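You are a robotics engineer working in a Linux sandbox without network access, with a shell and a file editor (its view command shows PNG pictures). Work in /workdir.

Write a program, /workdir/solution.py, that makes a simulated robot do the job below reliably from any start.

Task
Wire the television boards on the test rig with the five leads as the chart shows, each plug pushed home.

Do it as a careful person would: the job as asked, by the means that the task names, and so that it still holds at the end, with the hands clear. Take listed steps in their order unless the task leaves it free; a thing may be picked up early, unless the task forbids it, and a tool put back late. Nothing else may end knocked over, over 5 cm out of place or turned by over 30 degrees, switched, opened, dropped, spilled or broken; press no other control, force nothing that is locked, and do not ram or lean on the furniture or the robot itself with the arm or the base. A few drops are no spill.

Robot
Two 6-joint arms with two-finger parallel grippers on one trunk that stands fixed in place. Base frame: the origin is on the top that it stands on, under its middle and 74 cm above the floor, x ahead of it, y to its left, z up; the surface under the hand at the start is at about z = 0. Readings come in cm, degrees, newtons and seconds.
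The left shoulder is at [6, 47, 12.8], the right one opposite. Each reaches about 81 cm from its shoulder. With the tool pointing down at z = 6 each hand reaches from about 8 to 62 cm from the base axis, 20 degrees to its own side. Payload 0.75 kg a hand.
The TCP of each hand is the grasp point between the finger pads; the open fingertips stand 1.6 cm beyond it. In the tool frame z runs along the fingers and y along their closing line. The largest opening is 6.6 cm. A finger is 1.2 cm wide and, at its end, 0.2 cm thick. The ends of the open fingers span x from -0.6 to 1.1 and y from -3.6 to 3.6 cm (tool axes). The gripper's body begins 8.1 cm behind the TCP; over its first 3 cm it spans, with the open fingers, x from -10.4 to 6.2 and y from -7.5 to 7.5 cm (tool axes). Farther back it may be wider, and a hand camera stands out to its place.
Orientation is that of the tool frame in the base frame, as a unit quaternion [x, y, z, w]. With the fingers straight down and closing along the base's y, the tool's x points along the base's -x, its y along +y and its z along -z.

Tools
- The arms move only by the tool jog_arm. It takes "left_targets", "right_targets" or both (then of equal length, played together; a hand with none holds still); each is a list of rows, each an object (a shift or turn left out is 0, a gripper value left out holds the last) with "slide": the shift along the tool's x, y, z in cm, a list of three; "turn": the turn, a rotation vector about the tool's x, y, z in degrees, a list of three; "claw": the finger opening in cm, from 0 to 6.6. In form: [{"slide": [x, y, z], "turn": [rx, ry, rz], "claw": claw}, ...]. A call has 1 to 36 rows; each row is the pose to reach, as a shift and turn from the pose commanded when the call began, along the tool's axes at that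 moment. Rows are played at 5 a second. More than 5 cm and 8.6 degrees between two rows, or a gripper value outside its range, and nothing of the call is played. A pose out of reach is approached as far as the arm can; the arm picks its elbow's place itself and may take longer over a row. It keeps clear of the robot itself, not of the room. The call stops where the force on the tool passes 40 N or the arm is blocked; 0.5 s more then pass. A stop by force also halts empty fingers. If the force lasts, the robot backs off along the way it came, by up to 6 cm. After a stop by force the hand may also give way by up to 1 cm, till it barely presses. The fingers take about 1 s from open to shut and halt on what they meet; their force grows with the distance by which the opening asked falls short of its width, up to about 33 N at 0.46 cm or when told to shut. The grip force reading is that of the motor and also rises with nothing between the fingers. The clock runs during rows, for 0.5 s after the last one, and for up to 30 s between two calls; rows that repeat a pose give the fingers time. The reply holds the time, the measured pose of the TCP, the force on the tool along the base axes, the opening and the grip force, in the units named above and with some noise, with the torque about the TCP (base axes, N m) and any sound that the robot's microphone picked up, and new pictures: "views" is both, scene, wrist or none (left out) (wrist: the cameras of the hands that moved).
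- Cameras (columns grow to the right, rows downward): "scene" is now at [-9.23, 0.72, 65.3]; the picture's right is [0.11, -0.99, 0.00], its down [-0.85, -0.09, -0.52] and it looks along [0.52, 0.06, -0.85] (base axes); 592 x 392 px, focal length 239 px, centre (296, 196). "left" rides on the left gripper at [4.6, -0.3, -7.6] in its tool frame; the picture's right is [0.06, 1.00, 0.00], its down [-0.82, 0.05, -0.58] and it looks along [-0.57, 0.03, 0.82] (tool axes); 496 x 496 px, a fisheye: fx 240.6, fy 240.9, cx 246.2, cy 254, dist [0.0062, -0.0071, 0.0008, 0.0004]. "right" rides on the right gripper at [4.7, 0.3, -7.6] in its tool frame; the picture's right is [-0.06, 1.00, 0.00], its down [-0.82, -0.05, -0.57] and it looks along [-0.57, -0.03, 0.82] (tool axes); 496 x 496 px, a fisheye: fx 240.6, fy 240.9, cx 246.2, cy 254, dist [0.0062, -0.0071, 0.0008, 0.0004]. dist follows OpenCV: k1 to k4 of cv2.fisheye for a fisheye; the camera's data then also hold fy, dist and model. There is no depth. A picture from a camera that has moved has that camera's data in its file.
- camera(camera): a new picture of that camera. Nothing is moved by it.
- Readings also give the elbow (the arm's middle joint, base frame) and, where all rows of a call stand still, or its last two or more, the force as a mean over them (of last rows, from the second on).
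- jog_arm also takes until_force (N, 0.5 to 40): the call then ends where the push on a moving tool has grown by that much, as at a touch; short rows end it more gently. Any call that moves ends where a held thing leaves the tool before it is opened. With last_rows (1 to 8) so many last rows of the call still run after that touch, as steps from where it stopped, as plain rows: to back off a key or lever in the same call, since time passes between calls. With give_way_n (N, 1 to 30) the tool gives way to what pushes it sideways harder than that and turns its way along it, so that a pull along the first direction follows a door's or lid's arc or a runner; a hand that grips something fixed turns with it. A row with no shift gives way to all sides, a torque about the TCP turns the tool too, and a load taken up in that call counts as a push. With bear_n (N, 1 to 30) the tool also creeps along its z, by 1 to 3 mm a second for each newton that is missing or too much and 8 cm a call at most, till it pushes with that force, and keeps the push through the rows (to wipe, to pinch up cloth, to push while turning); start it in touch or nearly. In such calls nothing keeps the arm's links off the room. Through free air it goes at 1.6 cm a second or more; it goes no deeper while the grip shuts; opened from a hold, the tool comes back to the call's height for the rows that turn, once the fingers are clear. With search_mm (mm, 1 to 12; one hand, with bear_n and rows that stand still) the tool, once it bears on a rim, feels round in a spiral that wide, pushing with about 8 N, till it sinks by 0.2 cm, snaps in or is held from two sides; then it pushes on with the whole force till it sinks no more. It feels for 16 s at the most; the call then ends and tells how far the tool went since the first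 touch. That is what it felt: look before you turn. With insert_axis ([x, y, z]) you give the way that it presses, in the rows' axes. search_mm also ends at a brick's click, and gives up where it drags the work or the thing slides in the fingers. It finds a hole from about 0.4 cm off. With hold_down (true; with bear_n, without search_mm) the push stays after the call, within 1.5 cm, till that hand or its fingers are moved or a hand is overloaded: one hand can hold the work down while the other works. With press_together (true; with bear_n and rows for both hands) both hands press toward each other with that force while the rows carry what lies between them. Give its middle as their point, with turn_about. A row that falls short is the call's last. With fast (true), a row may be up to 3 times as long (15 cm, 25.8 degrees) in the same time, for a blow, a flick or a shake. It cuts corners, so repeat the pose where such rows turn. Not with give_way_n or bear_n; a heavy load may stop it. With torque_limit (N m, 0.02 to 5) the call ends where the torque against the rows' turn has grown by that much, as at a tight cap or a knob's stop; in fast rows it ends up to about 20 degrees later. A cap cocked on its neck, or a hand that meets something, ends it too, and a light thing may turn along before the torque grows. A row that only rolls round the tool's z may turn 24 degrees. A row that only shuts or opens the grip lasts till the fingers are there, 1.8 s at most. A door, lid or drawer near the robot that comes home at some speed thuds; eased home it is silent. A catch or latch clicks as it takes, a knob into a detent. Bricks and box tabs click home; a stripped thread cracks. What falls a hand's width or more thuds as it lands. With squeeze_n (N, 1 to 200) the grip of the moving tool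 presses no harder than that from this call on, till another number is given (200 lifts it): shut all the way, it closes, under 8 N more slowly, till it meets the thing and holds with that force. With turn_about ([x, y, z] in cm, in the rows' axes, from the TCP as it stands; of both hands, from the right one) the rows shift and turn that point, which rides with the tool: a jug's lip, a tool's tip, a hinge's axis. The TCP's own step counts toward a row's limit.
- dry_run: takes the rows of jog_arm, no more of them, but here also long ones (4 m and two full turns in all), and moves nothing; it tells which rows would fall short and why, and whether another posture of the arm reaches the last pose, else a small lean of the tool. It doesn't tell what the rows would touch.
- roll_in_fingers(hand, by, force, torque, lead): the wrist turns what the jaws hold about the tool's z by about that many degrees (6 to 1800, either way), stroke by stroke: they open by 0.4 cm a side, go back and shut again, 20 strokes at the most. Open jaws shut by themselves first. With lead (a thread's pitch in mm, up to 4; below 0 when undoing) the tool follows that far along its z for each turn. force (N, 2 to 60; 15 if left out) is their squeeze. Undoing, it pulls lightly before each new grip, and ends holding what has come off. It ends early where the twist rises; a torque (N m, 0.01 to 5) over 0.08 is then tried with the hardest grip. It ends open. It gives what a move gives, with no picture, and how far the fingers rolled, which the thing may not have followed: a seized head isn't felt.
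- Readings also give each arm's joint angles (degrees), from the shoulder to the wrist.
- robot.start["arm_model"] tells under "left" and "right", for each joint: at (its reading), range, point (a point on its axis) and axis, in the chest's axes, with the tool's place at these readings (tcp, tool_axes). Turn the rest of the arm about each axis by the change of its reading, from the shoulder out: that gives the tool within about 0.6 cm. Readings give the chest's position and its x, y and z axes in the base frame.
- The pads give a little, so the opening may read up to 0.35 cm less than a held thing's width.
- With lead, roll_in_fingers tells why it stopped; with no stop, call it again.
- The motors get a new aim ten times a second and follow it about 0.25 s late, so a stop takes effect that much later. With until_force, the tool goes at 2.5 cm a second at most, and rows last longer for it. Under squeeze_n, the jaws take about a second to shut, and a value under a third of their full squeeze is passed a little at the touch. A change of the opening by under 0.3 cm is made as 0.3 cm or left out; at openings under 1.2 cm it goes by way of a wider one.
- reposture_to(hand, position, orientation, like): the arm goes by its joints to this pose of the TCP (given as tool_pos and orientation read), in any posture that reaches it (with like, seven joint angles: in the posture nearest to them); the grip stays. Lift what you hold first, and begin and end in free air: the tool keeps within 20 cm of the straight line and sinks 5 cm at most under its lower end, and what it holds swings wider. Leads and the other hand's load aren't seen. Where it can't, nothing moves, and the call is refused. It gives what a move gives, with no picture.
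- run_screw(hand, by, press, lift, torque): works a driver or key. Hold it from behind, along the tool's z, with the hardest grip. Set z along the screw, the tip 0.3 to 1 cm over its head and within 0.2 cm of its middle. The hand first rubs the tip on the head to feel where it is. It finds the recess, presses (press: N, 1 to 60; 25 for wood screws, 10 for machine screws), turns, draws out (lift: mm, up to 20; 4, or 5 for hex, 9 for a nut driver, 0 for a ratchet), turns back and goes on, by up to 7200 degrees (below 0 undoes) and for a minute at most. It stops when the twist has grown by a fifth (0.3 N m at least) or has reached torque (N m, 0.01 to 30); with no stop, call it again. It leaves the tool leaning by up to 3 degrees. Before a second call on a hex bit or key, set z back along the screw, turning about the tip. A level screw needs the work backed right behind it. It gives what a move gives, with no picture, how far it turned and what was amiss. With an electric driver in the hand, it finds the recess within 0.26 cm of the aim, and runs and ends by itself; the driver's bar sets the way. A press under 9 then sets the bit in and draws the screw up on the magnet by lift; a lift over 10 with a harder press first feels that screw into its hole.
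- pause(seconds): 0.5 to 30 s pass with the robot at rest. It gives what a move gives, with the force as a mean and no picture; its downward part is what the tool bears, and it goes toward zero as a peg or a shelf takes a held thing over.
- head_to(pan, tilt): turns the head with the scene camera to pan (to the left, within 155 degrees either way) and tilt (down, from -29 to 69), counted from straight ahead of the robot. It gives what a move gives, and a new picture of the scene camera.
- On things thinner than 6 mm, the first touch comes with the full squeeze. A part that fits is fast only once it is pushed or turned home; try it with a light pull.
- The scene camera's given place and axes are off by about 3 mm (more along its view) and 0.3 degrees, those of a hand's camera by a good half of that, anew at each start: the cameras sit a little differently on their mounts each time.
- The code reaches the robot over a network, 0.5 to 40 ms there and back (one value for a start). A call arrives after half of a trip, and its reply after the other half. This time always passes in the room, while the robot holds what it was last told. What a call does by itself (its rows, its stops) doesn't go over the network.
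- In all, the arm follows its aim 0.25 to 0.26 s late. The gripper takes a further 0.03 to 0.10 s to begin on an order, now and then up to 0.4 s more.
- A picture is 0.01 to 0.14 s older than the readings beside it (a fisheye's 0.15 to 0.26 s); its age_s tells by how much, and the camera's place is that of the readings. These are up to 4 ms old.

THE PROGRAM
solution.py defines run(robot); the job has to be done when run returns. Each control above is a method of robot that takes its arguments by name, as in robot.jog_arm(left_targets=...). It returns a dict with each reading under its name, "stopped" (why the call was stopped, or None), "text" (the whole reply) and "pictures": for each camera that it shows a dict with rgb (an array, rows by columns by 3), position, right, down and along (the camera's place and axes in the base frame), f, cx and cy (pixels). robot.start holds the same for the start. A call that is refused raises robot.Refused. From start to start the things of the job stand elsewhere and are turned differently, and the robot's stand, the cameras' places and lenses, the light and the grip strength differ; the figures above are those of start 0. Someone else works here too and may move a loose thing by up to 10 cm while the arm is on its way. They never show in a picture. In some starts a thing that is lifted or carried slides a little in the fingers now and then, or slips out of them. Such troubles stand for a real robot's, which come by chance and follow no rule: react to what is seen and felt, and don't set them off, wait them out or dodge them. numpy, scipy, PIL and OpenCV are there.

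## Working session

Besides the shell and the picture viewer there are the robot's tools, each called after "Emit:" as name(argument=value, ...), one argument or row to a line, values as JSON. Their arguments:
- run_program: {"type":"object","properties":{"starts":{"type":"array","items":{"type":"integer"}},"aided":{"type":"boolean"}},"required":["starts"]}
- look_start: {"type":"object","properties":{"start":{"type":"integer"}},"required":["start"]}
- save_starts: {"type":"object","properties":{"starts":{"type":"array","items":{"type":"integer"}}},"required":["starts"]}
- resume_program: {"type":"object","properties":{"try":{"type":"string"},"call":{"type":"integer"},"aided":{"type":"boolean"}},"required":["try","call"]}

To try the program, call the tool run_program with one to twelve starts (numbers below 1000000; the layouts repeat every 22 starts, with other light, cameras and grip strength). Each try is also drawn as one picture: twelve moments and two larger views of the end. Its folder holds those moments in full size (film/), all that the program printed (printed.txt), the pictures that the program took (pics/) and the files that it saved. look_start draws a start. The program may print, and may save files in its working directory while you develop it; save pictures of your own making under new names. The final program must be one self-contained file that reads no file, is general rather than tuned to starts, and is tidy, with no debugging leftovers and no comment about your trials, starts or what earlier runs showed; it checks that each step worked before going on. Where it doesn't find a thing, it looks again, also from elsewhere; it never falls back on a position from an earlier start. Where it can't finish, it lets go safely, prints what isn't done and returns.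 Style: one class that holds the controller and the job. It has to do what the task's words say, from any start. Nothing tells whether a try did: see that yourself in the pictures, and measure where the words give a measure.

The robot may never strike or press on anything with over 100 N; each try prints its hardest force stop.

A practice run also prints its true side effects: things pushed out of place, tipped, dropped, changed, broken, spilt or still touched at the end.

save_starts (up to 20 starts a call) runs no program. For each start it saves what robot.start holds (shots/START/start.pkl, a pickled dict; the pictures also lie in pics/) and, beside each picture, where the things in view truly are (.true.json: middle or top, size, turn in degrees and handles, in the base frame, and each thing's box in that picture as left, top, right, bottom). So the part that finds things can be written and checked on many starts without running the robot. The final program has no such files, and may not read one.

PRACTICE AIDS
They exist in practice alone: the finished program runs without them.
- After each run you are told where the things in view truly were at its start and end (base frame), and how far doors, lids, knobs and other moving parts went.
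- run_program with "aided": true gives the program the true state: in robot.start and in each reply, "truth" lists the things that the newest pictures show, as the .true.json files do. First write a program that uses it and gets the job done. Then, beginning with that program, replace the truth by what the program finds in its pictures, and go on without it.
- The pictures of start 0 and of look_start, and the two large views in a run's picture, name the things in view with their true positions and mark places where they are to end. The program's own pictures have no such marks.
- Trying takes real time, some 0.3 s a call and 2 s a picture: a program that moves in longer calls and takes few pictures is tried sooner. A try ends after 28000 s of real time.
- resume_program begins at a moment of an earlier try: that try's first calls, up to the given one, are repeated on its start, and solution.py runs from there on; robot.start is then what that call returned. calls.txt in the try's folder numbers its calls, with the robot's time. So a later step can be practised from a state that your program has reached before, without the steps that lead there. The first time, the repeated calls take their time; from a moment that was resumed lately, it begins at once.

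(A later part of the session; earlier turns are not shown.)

```bash
cd /workdir && ls && cat dev/mk.sh && wc -l src/* && cat src/10_head.py
```

```text
dev
final.py
pics
runs
shots
solution.py
src
start0
cd /workdir
cat src/10_head.py src/20_class.py src/30_job.py > final.py
cat final.py dev/dbg.py dev/rec.py dev/tail.py $@ > solution.py && python -c "import solution"
  653 src/10_head.py
  255 src/20_class.py
  478 src/30_job.py
 1386 total
"""Wire the television boards on the test rig as the chart shows.

The head camera reads the chart and finds the rig and the loose plugs.  The hand
cameras then do the fine work: a model of the rig's edges tells where the hand
truly is, and a model of the plug tells how the plug lies or is held.

Lengths are in cm, angles in radians unless named otherwise, poses are 4 x 4
matrices.  The job is done in the rig's frame: x = 0 is the plane of the
sockets' faces with x pointing into them, y = 0 the middle of the main board and
z = 0 the table.  A plug's frame sits in the middle of its body, x toward its tip.
"""
from collections import Counter
from functools import lru_cache
from types import SimpleNamespace

import cv2
import numpy as np
from numpy.lib.stride_tricks import sliding_window_view
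from scipy.ndimage import gaussian_filter1d
from scipy.signal import find_peaks
from scipy.spatial.transform import Rotation

DEG = np.pi / 180
HANDS = ("left", "right")

# The rig; sockets are counted from the left, as on the chart.
SOCKET_Y = (29.41, 21.05, 15.14, 7.82, 2.61, -2.61, -7.82, -14.15, -20.36, -26.17)
WIDE_SOCKETS = (2, 3, 6, 7)
MOUTH_Z = 3.83
FACE_X = 0.08  # where a held plug's tip is seen to be when it meets a socket's mouth
HOME_X = -1.0  # where a plug is once it is home
RIG_ENDS = (-31.0, 35.5)
RIG_TOP = 4.65  # the height of the sockets' tops
NAME_PLATES = ((26.04, 32.82), (11.96, 24.24), (-10.09, 10.09),
               (-16.84, -11.40), (-22.66, -18.04), (-28.50, -23.84))

# The leads: the hue of each as a direction among the colours, and its plugs' widths.
HUES = {"red": (2, -1, -1), "yellow": (1.05, 0.8, -1.85), "green": (-1.3, 1.7, -0.4),
        "blue": (-1.35, -0.3, 1.65), "black": None}
BODY_WIDTH = {"red": 1.4, "yellow": 1.4, "green": 1.4, "blue": 1.7, "black": 1.7}
BODY_HALF_HEIGHT = 0.5
TIP_END = 1.7
NECK_X, NECK_WIDTH = -2.0, 0.4  # the piece of cord right behind a plug
YAWS = np.arange(-180, 180, 7.5) * DEG  # the headings under which a plug is sought
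LOOP_LENGTH = 15.0  # how far a lead's loop reaches behind its plugs

# The ways a loose plug may lie on the table or up on the rig, flat or held by cords: rise, roll and nose-down pitch.
LIES = {0: ((0, 0, 0), (0.4, 0, 18), (0.3, 18, 0), (0.3, -18, 0), (0.4, 0, -15), (1.0, 0, 35), (2.2, 0, 20)),
        RIG_TOP: ((0, 0, 0), (0, 0, -18), (-0.3, 0, 18), (-0.2, 18, 0), (-0.2, -18, 0), (-1.3, 0, 0), (-1.3, 0, -20))}

# A finger's outline as its hand camera sees it: tool axes, y counted from the pad.
FINGER_HEEL, FINGER_TOE = (0.848, 0.034, 1.764), (-0.138, -0.009, 1.644)
FINGER_FRONT, FINGER_BACK = (-2.864, 0.755, -5.882), (1.636, 2.07, -2.46)
FINGER_OUTLINE = (FINGER_BACK, FINGER_HEEL, FINGER_TOE, FINGER_FRONT, (-2.2, 0.75, -7.6),
                  (1.6, 3.3, -7.6), (2.4, 3.2, -5.4), (2.2, 4.2, -3.4))

# The joints from shoulder to wrist: stiffness (N cm per radian), half the play that friction leaves, and the
# sag under the arm's weight; the last two with the tool 45 cm from the shoulder, and their growth per 15 cm more.
JOINT_STIFFNESS = np.array([1.28, 5.5, 4.3, 1.15, 2.4, 0.15]) * 100 / DEG
JOINT_PLAY = np.array([[0.19, 0.68, 0.38, 0.08, 0.11, 0.13], [0, 0.24, 0.06, 0, 0, 0]]) * DEG
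JOINT_SAG = np.array([[0, -0.74, -0.70, -0.17, 0, 0], [0, -0.41, 0.04, 0, 0, 0]]) * DEG

# How far an arm's readings may be off: joint zeros, the rig's place and turn,
# and a rest at the tool that holds only near the pose where it was seen.
ERROR_SPREAD = np.r_[np.array([0.7, 0.7, 0.7, 3.5, 3.5, 3.5]) * DEG, 0.8, 0.8, 0.3, 1.2 * DEG,
                     0.14, 0.14, 0.14, 0.45 * DEG, 0.45 * DEG, 0.45 * DEG]

OPEN = 6.6
LEEWAY = 1.1  # the fingers open this much wider than what they take
TRAVEL_Z = 13.0
SURVEY_Z = 18.0
CARRY_Z = 6.2  # a plug carried this high clears the leads that are plugged in
CORD_ROOM = 5.0  # what the fingers need beside a lead that is plugged in
BASE_ROOM = 23.0  # nearer than this to its own base, a hand may not get down to the table
STAND_OFF = 1.8  # this far before a socket, a held plug's pale tip shows against the dark gap under it
TILT = 15 * DEG  # forward lean of the fingers, which lets the hand camera see the sockets' faces


# ---------------------------------------------------------------- poses

def pose(shift=(0, 0, 0), turn=(0, 0, 0)):
    """The pose with this origin and this rotation vector."""
    matrix = np.eye(4)
    matrix[:3, :3] = cv2.Rodrigues(np.array(turn, float))[0]
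    matrix[:3, 3] = shift
    return matrix


def framed(origin, axes):
    """The pose with this origin and these three axes."""
    return pose(origin, Rotation.from_matrix(np.transpose(axes)).as_rotvec())


def twist(matrix):
    """A pose's origin and rotation vector as one vector of six."""
    return np.r_[matrix[:3, 3], Rotation.from_matrix(matrix[:3, :3]).as_rotvec()]


def inverse(matrix):
    result = np.eye(4)
    result[:3, :3] = matrix[:3, :3].T
    result[:3, 3] = -matrix[:3, :3].T @ matrix[:3, 3]
    return result


def apply(matrix, points):
    return np.asarray(points, float) @ matrix[:3, :3].T + matrix[:3, 3]


def heading(matrix):
    """The turn of a pose about the vertical, taken from its y axis."""
    return np.arctan2(-matrix[0, 1], matrix[1, 1])


def hand_pose(point, yaw=0.0, tilt=TILT):
    """The tool at a point, fingers down and leaning forward, its camera behind them."""
    return pose(point, (0, 0, yaw)) @ pose(turn=(0, np.pi - tilt, 0))


def grip_pose(tilt):
    """The tool in a plug's frame: the fingertips beside its body, their heels level with its underside."""
    heel, toe = apply(hand_pose((0, 0, 0), tilt=tilt), (FINGER_HEEL, FINGER_TOE))
    return hand_pose((-0.08 - (heel[0] + toe[0]) / 2, 0, 0.03 - BODY_HALF_HEIGHT - min(heel[2], toe[2])), tilt=tilt)


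def home_pose(socket):
    return pose((HOME_X, SOCKET_Y[socket], MOUTH_Z))


def in_socket(plug, socket):
    """Whether a plug hangs in a socket, home or not."""
    return (np.abs(plug[:3, 3] - home_pose(socket)[:3, 3]) < (1.2, 0.6, 0.6)).all()


def squared(plug):
    """A plug's pose without the slight roll and pitch that are no more than a fit's noise."""
    return pose(plug[:3, 3], (0, 0, heading(plug))) if plug[2, 2] > np.cos(7 * DEG) else plug


def apart(first, second):
    """The distance between two poses over the table."""
    return np.hypot(*(first[:2, 3] - second[:2, 3]))


def in_loop(point, plugs):
    """Whether a point lies inside the loop that a loose lead makes behind these two plugs."""
    corners = [apply(plug, (x, 0, 0))[:2] for plug in plugs for x in (0, -LOOP_LENGTH)]
    hull = cv2.convexHull(np.array(corners, np.float32)) if len(plugs) == 2 else None
    return hull is not None and cv2.pointPolygonTest(hull, tuple(map(float, point[:2])), True) > -0.7


def centred(plug):
    """A plug's pose in the tool's frame once the closing fingers have squared it up."""
    along = unit(plug[:3, 0] * (1, 0, 1))
    return framed(plug[:3, 3] * (1, 0, 1), [along, (0, 1, 0), np.cross(along, (0, 1, 0))])


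def between(start, end, share):
    step = twist(inverse(start) @ end) * share
    return start @ pose(step[:3], step[3:])


def steps_between(start, end, length, angle):
    """The poses after each of the equal steps, no longer than given, that lead from start to end."""
    whole = twist(inverse(start) @ end)
    count = int(np.ceil(max(np.linalg.norm(whole[:3]) / length, np.linalg.norm(whole[3:]) / angle, 1)))
    return [between(start, end, (k + 1) / count) for k in range(count)]


def as_row(step):
    """A step of the tool as a row for jog_arm."""
    step = twist(step)
    return {"slide": step[:3].tolist(), "turn": (step[3:] / DEG).tolist()}


def unit(vectors):
    vectors = np.asarray(vectors, float)
    return vectors / np.maximum(np.linalg.norm(vectors, axis=-1, keepdims=True), 1e-12)


# ---------------------------------------------------------------- pictures

def camera_pose(picture):
    """The camera's pose in the base frame, as given with the picture."""
    return framed(picture["position"], [picture["right"], picture["down"], picture["along"]])


def project(picture, points):
    """The pixels of points given in the camera's frame."""
    focal = np.array([picture["f"], picture.get("fy", picture["f"])])
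    centre = np.array([picture["cx"], picture["cy"]])
    if picture.get("model") != "fisheye":
        return points[..., :2] / np.maximum(points[..., 2:], 1e-3) * focal + centre
    radius = np.maximum(np.hypot(points[..., 0], points[..., 1]), 1e-9)
    angle = np.arctan2(radius, points[..., 2])
    bent = angle * np.polyval([*picture["dist"][::-1], 1.0], angle ** 2)
    return points[..., :2] * (bent / radius)[..., None] * focal + centre


def sample(image, pixels, interpolation=cv2.INTER_LINEAR):
    """An image's values on a grid of pixel positions; zero outside it."""
    pixels = pixels.astype(np.float32)
    return cv2.remap(image, pixels[..., 0], pixels[..., 1], interpolation)


def ramp(values, low, high):
    return np.clip((values - low) / (high - low), 0, 1)


def closed(image, size):
    """An image with its dark gaps filled that are narrower than so many pixels."""
    return cv2.morphologyEx(image, cv2.MORPH_CLOSE, cv2.getStructuringElement(cv2.MORPH_ELLIPSE, (round(size) | 1,) * 2))


def make_view(picture, camera, clear):
    """A picture with its camera's pose and the mask of its usable pixels, white balanced."""
    rgb = picture["rgb"].astype(np.float32)
    usable = rgb[clear]
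    level = usable.mean(1)
    pale = (level > np.percentile(level, 40)) & (np.ptp(usable, axis=1) < 0.3 * level) & (usable.max(1) < 252)
    white = np.median(usable[pale] if pale.sum() > 200 else usable, axis=0)
    rgb *= 160 / np.maximum(white, 1)
    return SimpleNamespace(picture=picture, camera=camera, clear=clear, rgb=rgb, grey=rgb.mean(2))


def plane_view(view, frame, xs, ys):
    """A view's colours and usable mask on the grid xs by ys of a frame's plane z = 0."""
    grid = np.stack(np.broadcast_arrays(xs[:, None], ys[None, :], 0.0), -1)
    pixels = project(view.picture, apply(inverse(view.camera) @ frame, grid))
    return sample(view.rgb, pixels), sample(view.clear.astype(np.float32), pixels) > 0.99


def tint(rgb, colour):
    """How much of a lead's hue each pixel holds (for black: how dark it is), in grey levels."""
    if HUES[colour] is None:
        return -rgb.mean(-1)
    return rgb @ unit(HUES[colour]).astype(np.float32)


def saturation(rgb, colour):
    """A pixel's tint relative to its brightness, less what it holds of other hues."""
    level = rgb.mean(-1)
    chroma = np.linalg.norm(rgb - level[..., None], axis=-1)
    along = tint(rgb, colour)
    across = np.sqrt(np.maximum(chroma ** 2 - along ** 2, 0))
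    return (along - 1.2 * across) / (level + 25)


# ---------------------------------------------------------------- edge models

def edge_rows(start, end, faces, inward, spacing, channel=0, weight=1.0):
    """Sample points of one edge: place, direction, both faces' normals, brighter side, channel, weight."""
    start, end = np.array(start, float), np.array(end, float)
    count = max(1, round(np.linalg.norm(end - start) / spacing))
    return [np.r_[start + (end - start) * (k + 1) / (count + 1), unit(end - start), *faces, inward, channel, weight]
            for k in range(count)]


def box_rows(box, spacing, open_back=False, **kind):
    """The edges of a box that is brighter than what lies around it."""
    box, axes, rows = np.array(box, float), np.eye(3), []
    for first, second in ((1, 2), (0, 2), (0, 1)):
        for i, j in ((0, 0), (0, 1), (1, 0), (1, 1)):
            if open_back is not False and first == 0 and i == open_back:
                continue
            ends = box.copy()
            ends[:, first], ends[:, second] = box[i, first], box[j, second]
            faces = (axes[first] * (2 * i - 1), axes[second] * (2 * j - 1))
            rows += edge_rows(*ends, faces, -faces[0] - faces[1], spacing, **kind)
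    return rows


def edge_model(rows, boxes=()):
    rows = np.array(rows)
    return SimpleNamespace(points=rows[:, :3], along=rows[:, 3:6], faces=rows[:, 6:12].reshape(-1, 2, 3),
                           inward=rows[:, 12:15], channel=rows[:, 15].astype(int), weight=rows[:, 16],
                           boxes=np.array(boxes, float).reshape(-1, 2, 3))


def rig_model(plugged=()):
    """The sockets, their label blocks and the name plates; plugs in the given sockets hide a part."""
    rows, boxes = [], []
    flat = ((-1, 0, 0), (1, 0, 0))
    for socket, y in enumerate(SOCKET_Y):
        block, label = ((0, y - 1.05, 3.0), (1.49, y + 1.05, 4.68)), ((1.49, y - 2.27, 3.0), (3.06, y + 2.27, 4.64))
        rows += box_rows(block, 0.4, open_back=1) + box_rows(label, 0.5, weight=0.8)
        boxes += [block, label]
        half = 0.634 if socket in WIDE_SOCKETS else 0.478
        for side in (-1, 1):
            z = MOUTH_Z + side * 0.322
            rows += edge_rows((0, y - half, z), (0, y + half, z), flat, (0, 0, side), 0.25, weight=1.5)
            rows += edge_rows((0, y + side * half, 3.51), (0, y + side * half, 4.15), flat, (0, side, 0), 0.3, weight=1.5)
        if socket in plugged:
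            boxes += [((-2.2, y - 0.95, 3.25), (-0.03, y + 0.95, 4.45)), ((-6, y - 0.5, 3.0), (-2.2, y + 0.5, 4.2))]
    for low, high in NAME_PLATES:
        rows += edge_rows((0.395, low, 0.94), (0.395, high, 0.94), flat, (0, 0, -1), 0.6, weight=0.8)
        for y, side in ((low, 1), (high, -1)):
            rows += edge_rows((0.395, y, 0.05), (0.395, y, 0.9), flat, (0, side, 0), 0.4, weight=0.8)
    return edge_model(rows, boxes)


def plug_model(colour, seated=False):
    """A plug's body, told by its tint (channel 1), and its pale tip unless a socket hides that."""
    half = BODY_WIDTH[colour] / 2
    body = ((-0.985, -half + 0.015, -0.475), (0.985, half - 0.015, 0.475))
    tip = ((0.985, -half + 0.3, -0.215), (TIP_END, half - 0.3, 0.215))
    sleeve = ((-2.5, -0.4, -0.36), (-0.985, 0.4, 0.36))
    rows = box_rows(body, 0.22, channel=1) + ([] if seated else box_rows(tip, 0.22, open_back=0))
    return edge_model(rows, (body, tip, sleeve))


def finger_points(points, opening, side):
    return (np.array(points, float) + (0, opening / 2, 0)) * (1, side, 1)


def off_the_table(tool, opening):
    """A pose of the tool, raised by as much as its fingertips would reach into the table."""
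    tips = np.concatenate([finger_points((FINGER_HEEL, FINGER_TOE), opening + 0.4, side) for side in (-1, 1)])
    return pose((0, 0, max(-0.12 - apply(tool, tips)[:, 2].min(), 0))) @ tool


def finger_model(opening):
    """The dark fingers' outlines in the tool's frame."""
    rows, flat = [], ((1, 0, 0), (-1, 0, 0))
< truncated lines 341-404 >
...[index])) - pixels
    normals = unit(along[:, ::-1] * (1, -1))
    normals *= np.where((normals * inward).sum(1) < 0, -1, 1)[:, None]
    return index, pixels, normals, facing[index].min(1) < 0.12


def edge_offsets(channels, which, pixels, normals, signed, reach):
    """For each point, how far along its normal the nearest clear edge lies, and that edge's slope."""
    steps = np.arange(-reach - 3, reach + 3.01, 0.5)
    sideways = np.linspace(-1.8, 1.8, 4)[None, None, :, None] * (normals[:, ::-1] * (1, -1))[:, None, None]
    grid = (pixels[:, None, None] + steps[None, :, None, None] * normals[:, None, None] + sideways)
    profiles = np.array([sample(image, grid.reshape(len(pixels), -1, 2), cv2.INTER_CUBIC) for image in channels])
    rows = np.arange(len(pixels))
    profiles = profiles[np.where(signed, which, 0), rows].reshape(len(pixels), len(steps), -1).mean(2)
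    slope = 2 * gaussian_filter1d(profiles, 1.6, axis=1, order=1)
    slope = np.where(signed[:, None], slope, np.abs(slope))
    middle = slope[:, 1:-1]
    peaks = (middle >= slope[:, :-2]) & (middle > slope[:, 2:]) & (np.abs(steps[1:-1]) <= reach) & (middle > 0)
    merit = np.where(peaks, np.sqrt(np.abs(middle)) * np.exp(-(steps[1:-1] / reach) ** 2), 0)
    best = merit.argmax(1) + 1
    before, peak, after = slope[rows, best - 1], slope[rows, best], slope[rows, best + 1]
    offsets = steps[best] + 0.25 * (before - after) / np.minimum(before - 2 * peak + after, -1e-6)
    found = merit.max(1) > 0
    return np.where(found, offsets, 0), np.where(found, peak, 0)


def best_shift(channels, clear, model, edges, span, rolls):
    """The pixels to which a shift and one of the rolls best lay the edge points on the picture's edges."""
    index, pixels, normals, signed = edges
    slopes = []
    for image in channels:
        smooth = cv2.GaussianBlur(image, (0, 0), 1.2)
        slopes.append([np.pad(cv2.Sobel(smooth, cv2.CV_32F, *order) * clear / 8, span + 40) for order in ((1, 0), (0, 1))])
    middle, size = pixels.mean(0), 2 * span + 1
    near = 1 - 0.15 * (np.hypot(*(np.indices((size, size)) - span)) / span) ** 2
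    best_score, best_pixels = -np.inf, pixels
    for roll in rolls:
        rolled = middle + (pixels - middle) @ pose(turn=(0, 0, roll))[:2, :2].T
        score = np.zeros((size, size), np.float32)
        for k, (u, v), normal, known in zip(index, rolled.round().astype(int) + 40, normals, signed):
            across, down = (part[v:v + size, u:u + size] for part in slopes[model.channel[k] if known else 0])
            slope = np.tanh((across * normal[0] + down * normal[1]) / 9)
            score += model.weight[k] * (slope if known else 0.5 * np.abs(slope))
        score *= near
        if score.max() > best_score:
            v, u = np.unravel_index(score.argmax(), score.shape)
            best_score, best_pixels = score.max(), rolled + (u - span, v - span)
    return best_pixels


def fit_model(view, model, place, prior, channels=None, clear=None, span=0, rolls=(0,), reaches=(4, 3, 2, 2)):
    """The twist that lays a model on a view's edges.

    place(twist) gives the pose that takes the model into the camera's frame, and prior is the
    twist's covariance.  With span, the model is first sought that many pixels around.  The
    result holds the twist, its covariance, and the number and share of edge points that agree.
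    """
    channels = channels or [view.grey]
    clear = view.clear if clear is None else clear
    stiffness, state = np.linalg.inv(prior), np.zeros(6)
    result = SimpleNamespace(twist=state, covariance=prior, count=0, share=0.0)

    def settle(state, points, pixels, normals, weights, scale):
        def misses(state):
            return ((project(view.picture, apply(place(state), points)) - pixels) * normals).sum(1)
        for _ in range(3):
            miss = misses(state)
            slopes = np.array([(misses(state + step) - miss) / 1e-5 for step in np.eye(6) * 1e-5])
            trust = weights / (1 + (miss / scale) ** 2) / 0.7 ** 2
            information = (slopes * trust) @ slopes.T + stiffness
            state = state - np.linalg.solve(information, slopes @ (trust * miss) + stiffness @ state)
        return state, np.linalg.inv(information), misses(state)

    for reach in ((None,) if span else ()) + tuple(reaches):
        index, pixels, normals, signed = edges = visible_edges(view, model, place(state), clear)
        if len(index) < 8:
            return result
        points = model.points[index]
        if reach is None:
            moved = best_shift(channels, clear, model, edges, span, rolls)
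            both = np.repeat(np.eye(2), len(index), 0)
            weights = np.full(len(both), 2 / len(index))
            state = settle(state, np.r_[points, points], np.r_[moved, moved], both, weights, 1e3)[0]
            continue
        offsets, slopes = edge_offsets(channels, model.channel[index], pixels, normals, signed, reach)
        weights = model.weight[index] * ramp(slopes, 1.5, 10) * np.where(signed, 1, 0.6)
        state, covariance, miss = settle(state, points, pixels + offsets[:, None] * normals, normals, weights, reach / 3.5)
    count = np.count_nonzero((np.abs(miss) < 1.0) & (slopes > 3) & signed)
    return SimpleNamespace(twist=state, covariance=covariance, count=count, share=count / max(signed.sum(), 1))


def fit_plug(view, colour, guess, spread, seated=False, **search):
    """The fit and pose of a plug near a guess; spread is the doubt along the plug's axes and, in degrees, about them."""
    to_camera = inverse(view.camera) @ guess
    prior = np.diag(np.square(np.multiply(spread, (1, 1, 1, DEG, DEG, DEG))))
    fit = fit_model(view, plug_model(colour, seated), lambda x: to_camera @ pose(x[:3], x[3:]), prior,
                    [view.grey, tint(view.rgb, colour)], **search)
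    fit.pose = guess @ pose(fit.twist[:3], fit.twist[3:])
    return fit


# ---------------------------------------------------------------- finding things

def find_rig(view):
    """The rig's pose in the frame of the view's camera pose, from its blue main board and its edges."""
    xs, ys = np.arange(15, 70, 0.25), np.arange(-45, 45, 0.25)
    rgb, _ = plane_view(view, pose((0, 0, 3.0)), xs, ys)
    blue = ((rgb[..., 2] - rgb[..., 0]) / (rgb.mean(2) + 25) > 0.25).astype(np.uint8)
    blue = cv2.morphologyEx(cv2.morphologyEx(blue, cv2.MORPH_CLOSE, np.ones((5, 5))), cv2.MORPH_OPEN, np.ones((7, 7)))
    count, labels, stats, _ = cv2.connectedComponentsWithStats(blue)
    if count < 2:
        return None
    rows, columns = np.nonzero(labels == 1 + stats[1:, cv2.CC_STAT_AREA].argmax())
    if not 17 < np.ptp(ys[columns]) < 25:
        return None
    guess = pose((np.percentile(xs[rows], 98) - 11.3, (ys[columns].min() + ys[columns].max()) / 2, 0))
    to_camera = inverse(view.camera) @ guess
    prior = np.diag(np.square((2, 2, 0.01, 1e-4, 1e-4, 8 * DEG)))
    fit = fit_model(view, rig_model(), lambda x: to_camera @ pose(x[:3], x[3:]), prior,
                    span=7, rolls=np.arange(-8, 8.1, 1.0) * DEG, reaches=(1.5, 1.5))
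    return guess @ pose(fit.twist[:3], fit.twist[3:]) if fit.share > 0.3 else None


def read_chart(view):
    """Each lead's two sockets, from the chart's rows in which all ten line ends run side by side."""
    chart = pose((15, 0, 0), (0, -55 * DEG, 0))
    rgb, _ = plane_view(view, chart, np.arange(5, 24, 0.25), np.arange(48, -48, -0.15))
    rgb = cv2.blur(rgb, (1, 4))
    paper = cv2.morphologyEx(rgb, cv2.MORPH_CLOSE, np.ones((1, 17)))
    coloured, votes = [colour for colour in HUES if HUES[colour]], Counter()
    for row in cv2.blur((paper - rgb) / np.maximum(paper, 100), (5, 1)):
        inks = row[find_peaks(row.max(1), height=0.15, distance=14)[0]]
        for first in range(len(inks) - len(SOCKET_Y) + 1):
            ink = inks[first:first + len(SOCKET_Y)]
            tints = np.array([tint(-ink, colour) for colour in coloured]) / ink.max(1)
            palest = np.argsort(tints.max(0))[:2]
            ports = tuple("black" if socket in palest else coloured[best] for socket, best in enumerate(tints.argmax(0)))
            votes[ports] += all(ports.count(colour) == 2 for colour in HUES)
    ports, count = max(votes.items(), key=lambda vote: vote[1], default=((), 0))
    if count < 3 or count < 0.7 * sum(votes.values()):
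        return None
    return {colour: [socket for socket, port in enumerate(ports) if port == colour] for colour in HUES}


@lru_cache
def plug_kernels(colour, step):
    """For each of YAWS, the masks of a plug from above: its body, the shape around that, and its tip."""
    reach = np.arange(-round(3.2 / step), round(3.2 / step) + 1) * step
    x, y = (part.reshape(-1, 1) for part in np.meshgrid(reach, reach, indexing="ij"))
    along, across = x * np.cos(YAWS) + y * np.sin(YAWS), np.abs(y * np.cos(YAWS) - x * np.sin(YAWS))
    half = BODY_WIDTH[colour] / 2

    def strip(back, front, inner, outer):
        mask = ramp(np.min([along - back, front - along, across - inner, outer - across], axis=0), -step / 2, step / 2)
        return mask / mask.sum(0)

    cord = strip(-2.9, -1.3, -1, 0.2) - strip(-2.9, -1.5, 0.65, 1.1)
    shape = 0.35 * cord - 0.6 * strip(-0.9, 0.9, half + 0.35, half + 0.8) - 0.3 * strip(1.35, 2.4, -1, half)
    return strip(-0.85, 0.85, -1, half - 0.12), shape, strip(1.2, 1.65, -1, half - 0.35)


def lead_map(view, colour, frame, xs, ys):
    """On a grid in a frame's plane: how surely each cell shows a lead's colour, and its lightness against the table."""
    step = xs[1] - xs[0]
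    rgb, seen = plane_view(view, frame, xs, ys)
    x, y, z = np.moveaxis(apply(frame, np.stack(np.broadcast_arrays(xs[:, None], ys[None, :], 0.0), -1)), -1, 0)
    seen &= (x < 0.3) | (y < RIG_ENDS[0]) | (y > RIG_ENDS[1]) | (z > RIG_TOP)
    grey = np.where(seen, rgb.mean(2), 0).astype(np.float32)
    table = closed(cv2.morphologyEx(grey, cv2.MORPH_OPEN, np.ones((round(1.1 / step) | 1,) * 2)), 3.2 / step)
    light = grey / np.maximum(table, 20)
    if HUES[colour] is None:
        match = ramp(1 - light, 0.12, 0.38) * (1 - ramp(np.ptp(rgb, axis=2) / (grey + 25), 0.16, 0.3))
    else:
        match = ramp(saturation(rgb, colour), 0.03, 0.15)
    return (match * seen).astype(np.float32), light


def find_plugs(view, colour, xs, ys, level=0):
    """The plugs of a colour that lie at a level within the grid xs by ys, as (score, pose), best first."""
    step = round(xs[1] - xs[0], 3)
    match, light = lead_map(view, colour, pose((0, 0, level + 0.7)), xs, ys)
    pale = ramp(light, 0.8, 1.3) * (1 - match)
    match = np.maximum(match, 0.9 * closed(match, (BODY_WIDTH[colour] + 0.2) / step))  # glare leaves only a body's outline
    i, j = np.nonzero(cv2.blur(match, (round(1.1 / step) | 1,) * 2) > 0.6)
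    body, shape, tip = plug_kernels(colour, step)
    size = round(np.sqrt(len(body)))
    windows = [sliding_window_view(np.pad(image, size // 2), (size, size)) for image in (match, pale)]
    scores, found = np.zeros((len(i), len(YAWS))), []
    for batch in np.array_split(np.arange(len(i)), len(i) // 1000 + 1):
        match, pale = (window[i[batch], j[batch]].reshape(-1, size ** 2) for window in windows)
        filled = match @ body
        scores[batch] = np.where(filled > 0.6, filled + match @ shape + 0.25 * pale @ tip, 0)
    while scores.max(initial=0) > 0.75 and len(found) < 5:
        cell, yaw = np.unravel_index(scores.argmax(), scores.shape)
        found.append((scores[cell, yaw], pose((xs[i[cell]], ys[j[cell]], level + BODY_HALF_HEIGHT), (0, 0, YAWS[yaw]))))
        scores[np.hypot(i - i[cell], j - j[cell]) * step < 1.8] = 0
    return found


def at_height(view, point, z):
    """The point at height z that a view shows in the same place as the given one."""
    eye = view.camera[:3, 3]
    return eye + (point - eye) * (eye[2] - z) / (eye[2] - point[2])


def shows_as(view, plug, other):
    """Whether a view shows two plugs in the same place."""
    return apart(pose(at_height(view, plug[:3, 3], other[2, 3])), other) < 2


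def fit_loose_plug(view, colour, flat, lies):
    """The best fit among the ways to lie that look like this flat pose from the camera."""
    best = None
    for rise, roll, pitch in lies:
        place = at_height(view, flat[:3, 3], flat[2, 3] + rise)
        guess = pose(place, (0, 0, heading(flat))) @ pose(turn=(roll * DEG, pitch * DEG, 0))
        spread = (0.3, 0.3, 0.12, 5, 3, 8) if best is None else (0.4, 0.4, 0.45, 9, 9, 8)
        fit = fit_plug(view, colour, guess, spread, span=6, rolls=np.arange(-8, 9, 4) * DEG, reaches=(3, 2, 2))
        fit.merit = fit.share if best is None else fit.share - 0.08
        if best is None or fit.merit > best.merit:
            best = fit
        if best.merit > 0.85:
            break
    return best


def spot_plugs(view, colour, centre, radius, level=0):
    """The fits of the plugs of a colour that a hand camera shows around a place, on the table or the rig, best first."""
    xs = np.arange(centre[0] - radius, min(centre[0] + radius, 7), 0.13)
    ys = np.arange(centre[1] - radius, centre[1] + radius, 0.13)
    fits = []
    for score, flat in find_plugs(view, colour, xs, ys, level):
        fit = fit_loose_plug(view, colour, flat, LIES[level])
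        fit.view, fit.merit = view, score + fit.merit
        if fit.count >= 16 and fit.merit > 1.75:
            fits.append(fit)
    return sorted(fits, key=lambda fit: -fit.merit)


def lies_over(view, colour, plug, other):
    """Whether the cord behind a plug of this colour is seen to pass over the cord of the other colour."""
    xs, ys, maps, runs = np.arange(-LOOP_LENGTH, -1.2, 0.06), np.arange(-5, 5, 0.06), [], []
    for cord in (colour, other):
        match = cv2.GaussianBlur(lead_map(view, cord, squared(plug) @ pose((0, 0, -0.1)), xs, ys)[0], (0, 0), 1)
        around = np.zeros_like(match)
        for angle in np.arange(0, 180, 10) * DEG:
            shifts = np.outer((-22, -12, 12, 22), (np.cos(angle), np.sin(angle))).round().astype(int)
            around = np.maximum(around, np.min([np.roll(match, shift, (0, 1)) for shift in shifts], axis=0))
        maps.append(match)
        runs.append(cv2.GaussianBlur(around, (0, 0), 1.5))
    crossing = runs[0] * runs[1]
    weight = np.maximum(crossing - 0.7 * crossing.max(), 0)
    return crossing.max() > 0.15 and (weight * (maps[0] - maps[1])).sum() > 0


def way_past_cords(view, plug, colours, opening):
    """How far beside a plug the fingers have to come down so that no hanging cord gets between them."""
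    xs, ys = np.arange(-3, 3, 0.1), np.arange(-8, 8, 0.1)
    above = pose((*plug[:2, 3], 3.1), (0, 0, heading(plug)))
    cords = np.zeros(len(ys), bool)
    for colour in colours:
        cords |= (lead_map(view, colour, above, xs, ys)[0][np.abs(xs + 0.7) < 1] > 0.95).mean(0) > 0.1
    for aside in sorted(np.arange(-3.6, 3.61, 0.3), key=abs):
        if not cords[np.abs(ys - aside) < opening / 2 + 0.6].any():
            return aside
    return 0.0
```

```bash
cd /workdir && cat src/20_class.py
```

```text
# ---------------------------------------------------------------- the controller and the job

class Wiring:
    """Controls both arms and does the job."""

    def __init__(self, robot):
        self.robot = robot
        self.readings = robot.start
        self.to_rig = np.eye(4)
        self.chart = {}  # each lead's two sockets, in the order of wiring
        self.loose = {}  # the fits of each lead's loose plugs in the latest survey
        self.last_seen = {}  # the ys at which to begin looking for a lead's loose plugs
        self.plugged = {}  # the colour of the plug that is home in a socket
        self.unseated = {}  # the pose of a plug that hangs in a socket without being home
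        self.tries = Counter()
        self.heard = ""
        self.arms = {hand: self.new_arm(hand) for hand in HANDS}

    # ------------------------------------------------------------ an arm's model

    def new_arm(self, hand):
        start, model = self.robot.start, self.robot.start["arm_model"][hand]
        chest = framed(start["chest position"], start["chest axes"])
        real = np.flatnonzero(np.any(model["axis"], axis=1))
        arm = SimpleNamespace(
            hand=hand, real=real, zero=np.array(model["at"])[real] * DEG,
            axes=unit(np.array(model["axis"])[real]) @ chest[:3, :3].T,
            points=apply(chest, np.array(model["point"])[real]), flange=chest @ framed(model["tcp"], model["tool_axes"]),
            error=np.zeros(len(ERROR_SPREAD)), doubt=np.diag(ERROR_SPREAD ** 2), sag=np.zeros(6),
            joints=None, anchored=False, halted=False, parked=False, held=None, held_width=0.0)
        shoulder, elbow, wrist = arm.points[[1, 2, 4]]
        arm.length = np.linalg.norm(elbow - shoulder) + np.linalg.norm(wrist - elbow)
        arm.wrist = apply(inverse(arm.flange), wrist)
        arm.command = self.read(arm)
        arm.mount = inverse(arm.command) @ camera_pose(start["pictures"][hand])
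        return arm

    def kinematics(self, arm, joints):
        """The tool's pose in the base frame, and how each joint shifts and turns it."""
        frame, axes, points = np.eye(4), [], []
        for axis, point, angle in zip(arm.axes, arm.points, joints - arm.zero):
            axes.append(frame[:3, :3] @ axis)
            points.append(apply(frame, point))
            step = pose(turn=axis * angle)
            step[:3, 3] = point - step[:3, :3] @ point
            frame = frame @ step
        tool = frame @ arm.flange
        return tool, np.r_[np.cross(axes, tool[:3, 3] - points).T, np.transpose(axes)]

    def solve(self, arm, tool, joints):
        """The joint angles near the given ones that put the tool at a pose of the base frame."""
        for _ in range(12):
            here, jacobian = self.kinematics(arm, joints)
            miss = np.r_[tool[:3, 3] - here[:3, 3], twist(tool @ inverse(here))[3:]]
            step = np.linalg.lstsq(jacobian, miss, rcond=1e-5)[0]
            joints = joints + step / max(1, np.abs(step).max() / 0.3)
            if np.abs(step).max() < 1e-3:
                break
        return joints

    def error_frames(self, error):
        """The estimated errors that come before and after an arm's joints."""
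        return pose(error[6:9], (0, 0, error[9])) @ self.to_rig, pose(error[10:13], error[13:16])

    def tool(self, arm, error=None):
        """Where the tool truly is in the rig's frame, as far as is known."""
        error = arm.error if error is None else error
        before, after = self.error_frames(error)
        return before @ self.kinematics(arm, arm.joints + error[:6])[0] @ after

    def joints_for(self, arm, tool, joints):
        """The joint readings at which the tool truly has a pose of the rig's frame."""
        before, after = self.error_frames(arm.error)
        return self.solve(arm, inverse(before) @ tool @ inverse(after), joints + arm.error[:6]) - arm.error[:6]

    def slack(self, arm, tool):
        """How much farther the arm could stretch with the tool at a pose of the rig's frame."""
        shoulder = apply(self.error_frames(arm.error)[0], arm.points[1])
        return arm.length - np.linalg.norm(apply(tool, arm.wrist) - shoulder)

    def command_for(self, arm, joints, way=0, push=(0, 0, 0)):
        """The pose to command for these joint angles.

        Each joint's aim leads by its sag, by the play that friction leaves it when it
        turns this way, and by what it takes to exert the force push (rig axes).
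        """
        tool, jacobian = self.kinematics(arm, joints)
        stretch = (np.hypot(*(tool[:2, 3] - arm.points[0, :2])) - 45) / 15
        load = jacobian[:3].T @ self.to_rig[:3, :3].T @ push / JOINT_STIFFNESS
        return self.kinematics(arm, joints + arm.sag + (1, stretch) @ (JOINT_SAG + JOINT_PLAY * way) + load)[0]

    def read(self, arm):
        """Take over an arm's latest readings; the error seen at the tool fades as it moves on."""
        name = arm.hand + "_"
        tool = pose(self.readings[name + "tool_pos"], Rotation.from_quat(self.readings[name + "orientation"]).as_rotvec())
        if arm.joints is not None:
            moved = twist(inverse(self.kinematics(arm, arm.joints)[0]) @ tool)
            keep = np.ones(len(ERROR_SPREAD))
            keep[10:] = np.exp(-0.005 - np.linalg.norm(moved[:3]) / 25 - np.linalg.norm(moved[3:]) / (60 * DEG))
            arm.error = arm.error * keep
            arm.doubt = arm.doubt * np.outer(keep, keep) + np.diag((1 - keep ** 2) * ERROR_SPREAD ** 2)
        arm.joints = self.solve(arm, tool, np.array(self.readings[name + "joint angles"])[arm.real] * DEG)
        arm.opening = self.readings[name + "width"]
        return tool

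    # ------------------------------------------------------------ moving

    def play(self, arm, commands, claw=None, **options):
        """Send commanded poses of the base frame as rows; False if the robot refused them, stopped early or fell short."""
        path = [arm.command]
        for command in commands:
            path += steps_between(path[-1], command, 4.8, 8.2 * DEG)
        for first in range(1, len(path), 36):
            rows = [as_row(inverse(arm.command) @ command) for command in path[first:first + 36]]
            if claw is not None:
                rows = [dict(row, claw=claw) for row in rows]
            try:
                self.readings = self.robot.jog_arm(**{arm.hand + "_targets": rows}, **options)
            except self.robot.Refused:
                arm.halted = True
                return False
            self.read(arm)
            self.heard += str(self.readings.get("heard") or "")
            arm.command = path[first + len(rows) - 1]
            arm.halted = bool(self.readings["stopped"]) or "out of reach" in self.readings["text"]
            if arm.halted:
                arm.command, arm.anchored = self.command_for(arm, arm.joints), False
                return False
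        return True

    def move(self, arm, *goals, pace=3.0, hold=2, push=(0, 0, 0), claw=None, **options):
        """Take the tool through poses of the rig's frame, exerting the force push."""
        path = [self.tool(arm)]
        for goal in goals:
            path += steps_between(path[-1], goal, pace, 5 * DEG)
        if np.linalg.norm(path[-1][:3, 3] - path[-2][:3, 3]) > 1:
            path.insert(-1, between(path[-2], path[-1], 0.7))
        joints, commands = arm.joints, []
        for tool in path[1:]:
            previous, joints = joints, self.joints_for(arm, tool, joints)
            way = np.clip((joints - previous) / (0.04 * DEG), -1, 1)
            commands.append(self.command_for(arm, joints, way, push))
        arm.way, arm.goal = way, joints
        return self.play(arm, commands + commands[-1:] * hold, claw, **options)

    def go(self, arm, *goals, within=0.15, tries=3, **options):
        """Move through free air and close in on the last pose; False if it isn't reached.

        What the driven joints fall short by is learnt as their sag.
        """
        for attempt in range(tries):
            if not self.move(arm, *(goals[-1:] if attempt else goals), **options):
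                return False
            short = np.clip(arm.goal - arm.joints, -0.5 * DEG, 0.5 * DEG) * (np.abs(arm.way) == 1)
            arm.sag = np.clip(arm.sag + short * (0.15 + 0.5 * ramp(np.abs(short), 0.3 * DEG, 0.5 * DEG)), -DEG, DEG)
            miss = np.linalg.norm(self.tool(arm)[:3, 3] - goals[-1][:3, 3])
            if miss < within:
                break
        reached = miss < max(0.6, 2 * within)
        arm.anchored &= reached
        return reached

    def grip(self, arm, opening):
        return self.play(arm, [arm.command] * 4, claw=opening)

    def can_reach(self, arm, *tools):
        """Whether the robot says that the tool gets to these poses of the rig's frame."""
        before, _ = self.error_frames(arm.error)
        rows, joints = [], arm.joints
        for tool in tools:
            joints = self.joints_for(arm, tool, joints)
            command = self.kinematics(arm, joints)[0]
            if np.linalg.norm(command[:3, 3] - apply(inverse(before), tool[:3, 3])) > 6:
                return False
            rows.append(as_row(inverse(arm.command) @ command))
        try:
            return not self.robot.dry_run(**{arm.hand + "_targets": rows}).get(arm.hand + " hand would fall short")
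        except self.robot.Refused:
            return False

    def anchor(self, arm):
        """In free air, command the present pose outright, so that later rows count from a known one."""
        tool = self.kinematics(arm, arm.joints)[0]
        orientation = Rotation.from_matrix(tool[:3, :3]).as_quat().tolist()
        try:
            self.readings = self.robot.reposture_to(hand=arm.hand, position=tool[:3, 3].tolist(), orientation=orientation,
                                                    like=list(self.readings[arm.hand + "_joint angles"]))
        except self.robot.Refused:
            return
        self.read(arm)
        arm.command, arm.anchored = tool, True

    def rise(self, arm):
        """Back the tool out along its fingers, then take it up to the travel height."""
        tool = self.tool(arm)
        if tool[2, 3] < TRAVEL_Z - 2:
            out = tool @ pose((0, 0, -np.clip(7 - tool[2, 3], 1, 5)))
            self.move(arm, out, pace=1.5, hold=0)
            self.go(arm, hand_pose((*out[:2, 3], TRAVEL_Z), heading(out)), within=1)
        if not arm.anchored:
            self.anchor(arm)

    def park(self, arm):
        if not arm.parked:
            self.rise(arm)
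            side = 1 if arm.hand == "left" else -1
            arm.parked = self.go(arm, self.to_rig @ hand_pose((29, 42 * side, 20), tilt=0), within=1.5, pace=4, claw=OPEN)

    def make_room(self, arm):
        """Park the other arm and lift this one clear."""
        for other in self.arms.values():
            if other is not arm:
                self.park(other)
        arm.parked = False
        self.rise(arm)

    # ------------------------------------------------------------ looking

    def look(self, arm):
        """A hand camera's view, placed in the rig's frame."""
        picture = self.robot.camera(camera=arm.hand)["pictures"][arm.hand]
        return make_view(picture, self.tool(arm) @ arm.mount, hand_mask(picture, arm.mount, arm.opening))

    def calibrate_mount(self, arm):
        """Find how a hand camera truly sits from where it sees the fingers."""
        view = self.look(arm)
        prior = np.diag(np.square([0.2] * 3 + [0.15 * DEG] * 3))
        fit = fit_model(view, finger_model(arm.opening), lambda x: inverse(arm.mount @ pose(x[:3], x[3:])), prior,
                        clear=lens_mask(view.picture), span=12, reaches=(3, 2, 2))
        if fit.share > 0.5:
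            arm.mount = arm.mount @ pose(fit.twist[:3], fit.twist[3:])
        return fit.share > 0.5

    def sight_rig(self, arm, view):
        """Correct what is known of an arm's errors, and the view's place, by the rig in the view."""
        nudges = np.eye(len(ERROR_SPREAD)) * 1e-5
        to_camera = inverse(view.camera)
        effect = np.array([twist(to_camera @ self.tool(arm, arm.error + nudge) @ arm.mount) / 1e-5 for nudge in nudges]).T
        prior = effect @ arm.doubt @ effect.T
        stray = 240 * np.sqrt(np.diag(prior)[:2].max() / 15 ** 2 + np.diag(prior)[3:5].max())
        roll = np.sqrt(prior[5, 5])
        rolls = np.arange(-round(2.5 * roll / (1.5 * DEG)), round(2.5 * roll / (1.5 * DEG)) + 1) * 1.5 * DEG
        clear = view.clear if arm.held is None else view.clear & ~plug_mask(view.picture, inverse(arm.mount) @ arm.held)
        fit = fit_model(view, rig_model(self.plugged), lambda x: inverse(pose(x[:3], x[3:])) @ to_camera, prior,
                        clear=clear, span=int(np.clip(2.5 * stray, 6, 60)), rolls=rolls,
                        reaches=(6, 4, 3, 2, 2) if stray > 8 else (3, 2, 2))
        fit.good = fit.count >= 14 and fit.share > 0.5
        if fit.good:
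            gain = arm.doubt @ effect.T @ np.linalg.inv(prior)
            arm.error = arm.error + gain @ fit.twist
            arm.doubt = arm.doubt - gain @ (prior - fit.covariance) @ gain.T
            view.camera = self.tool(arm) @ arm.mount
        return fit
```

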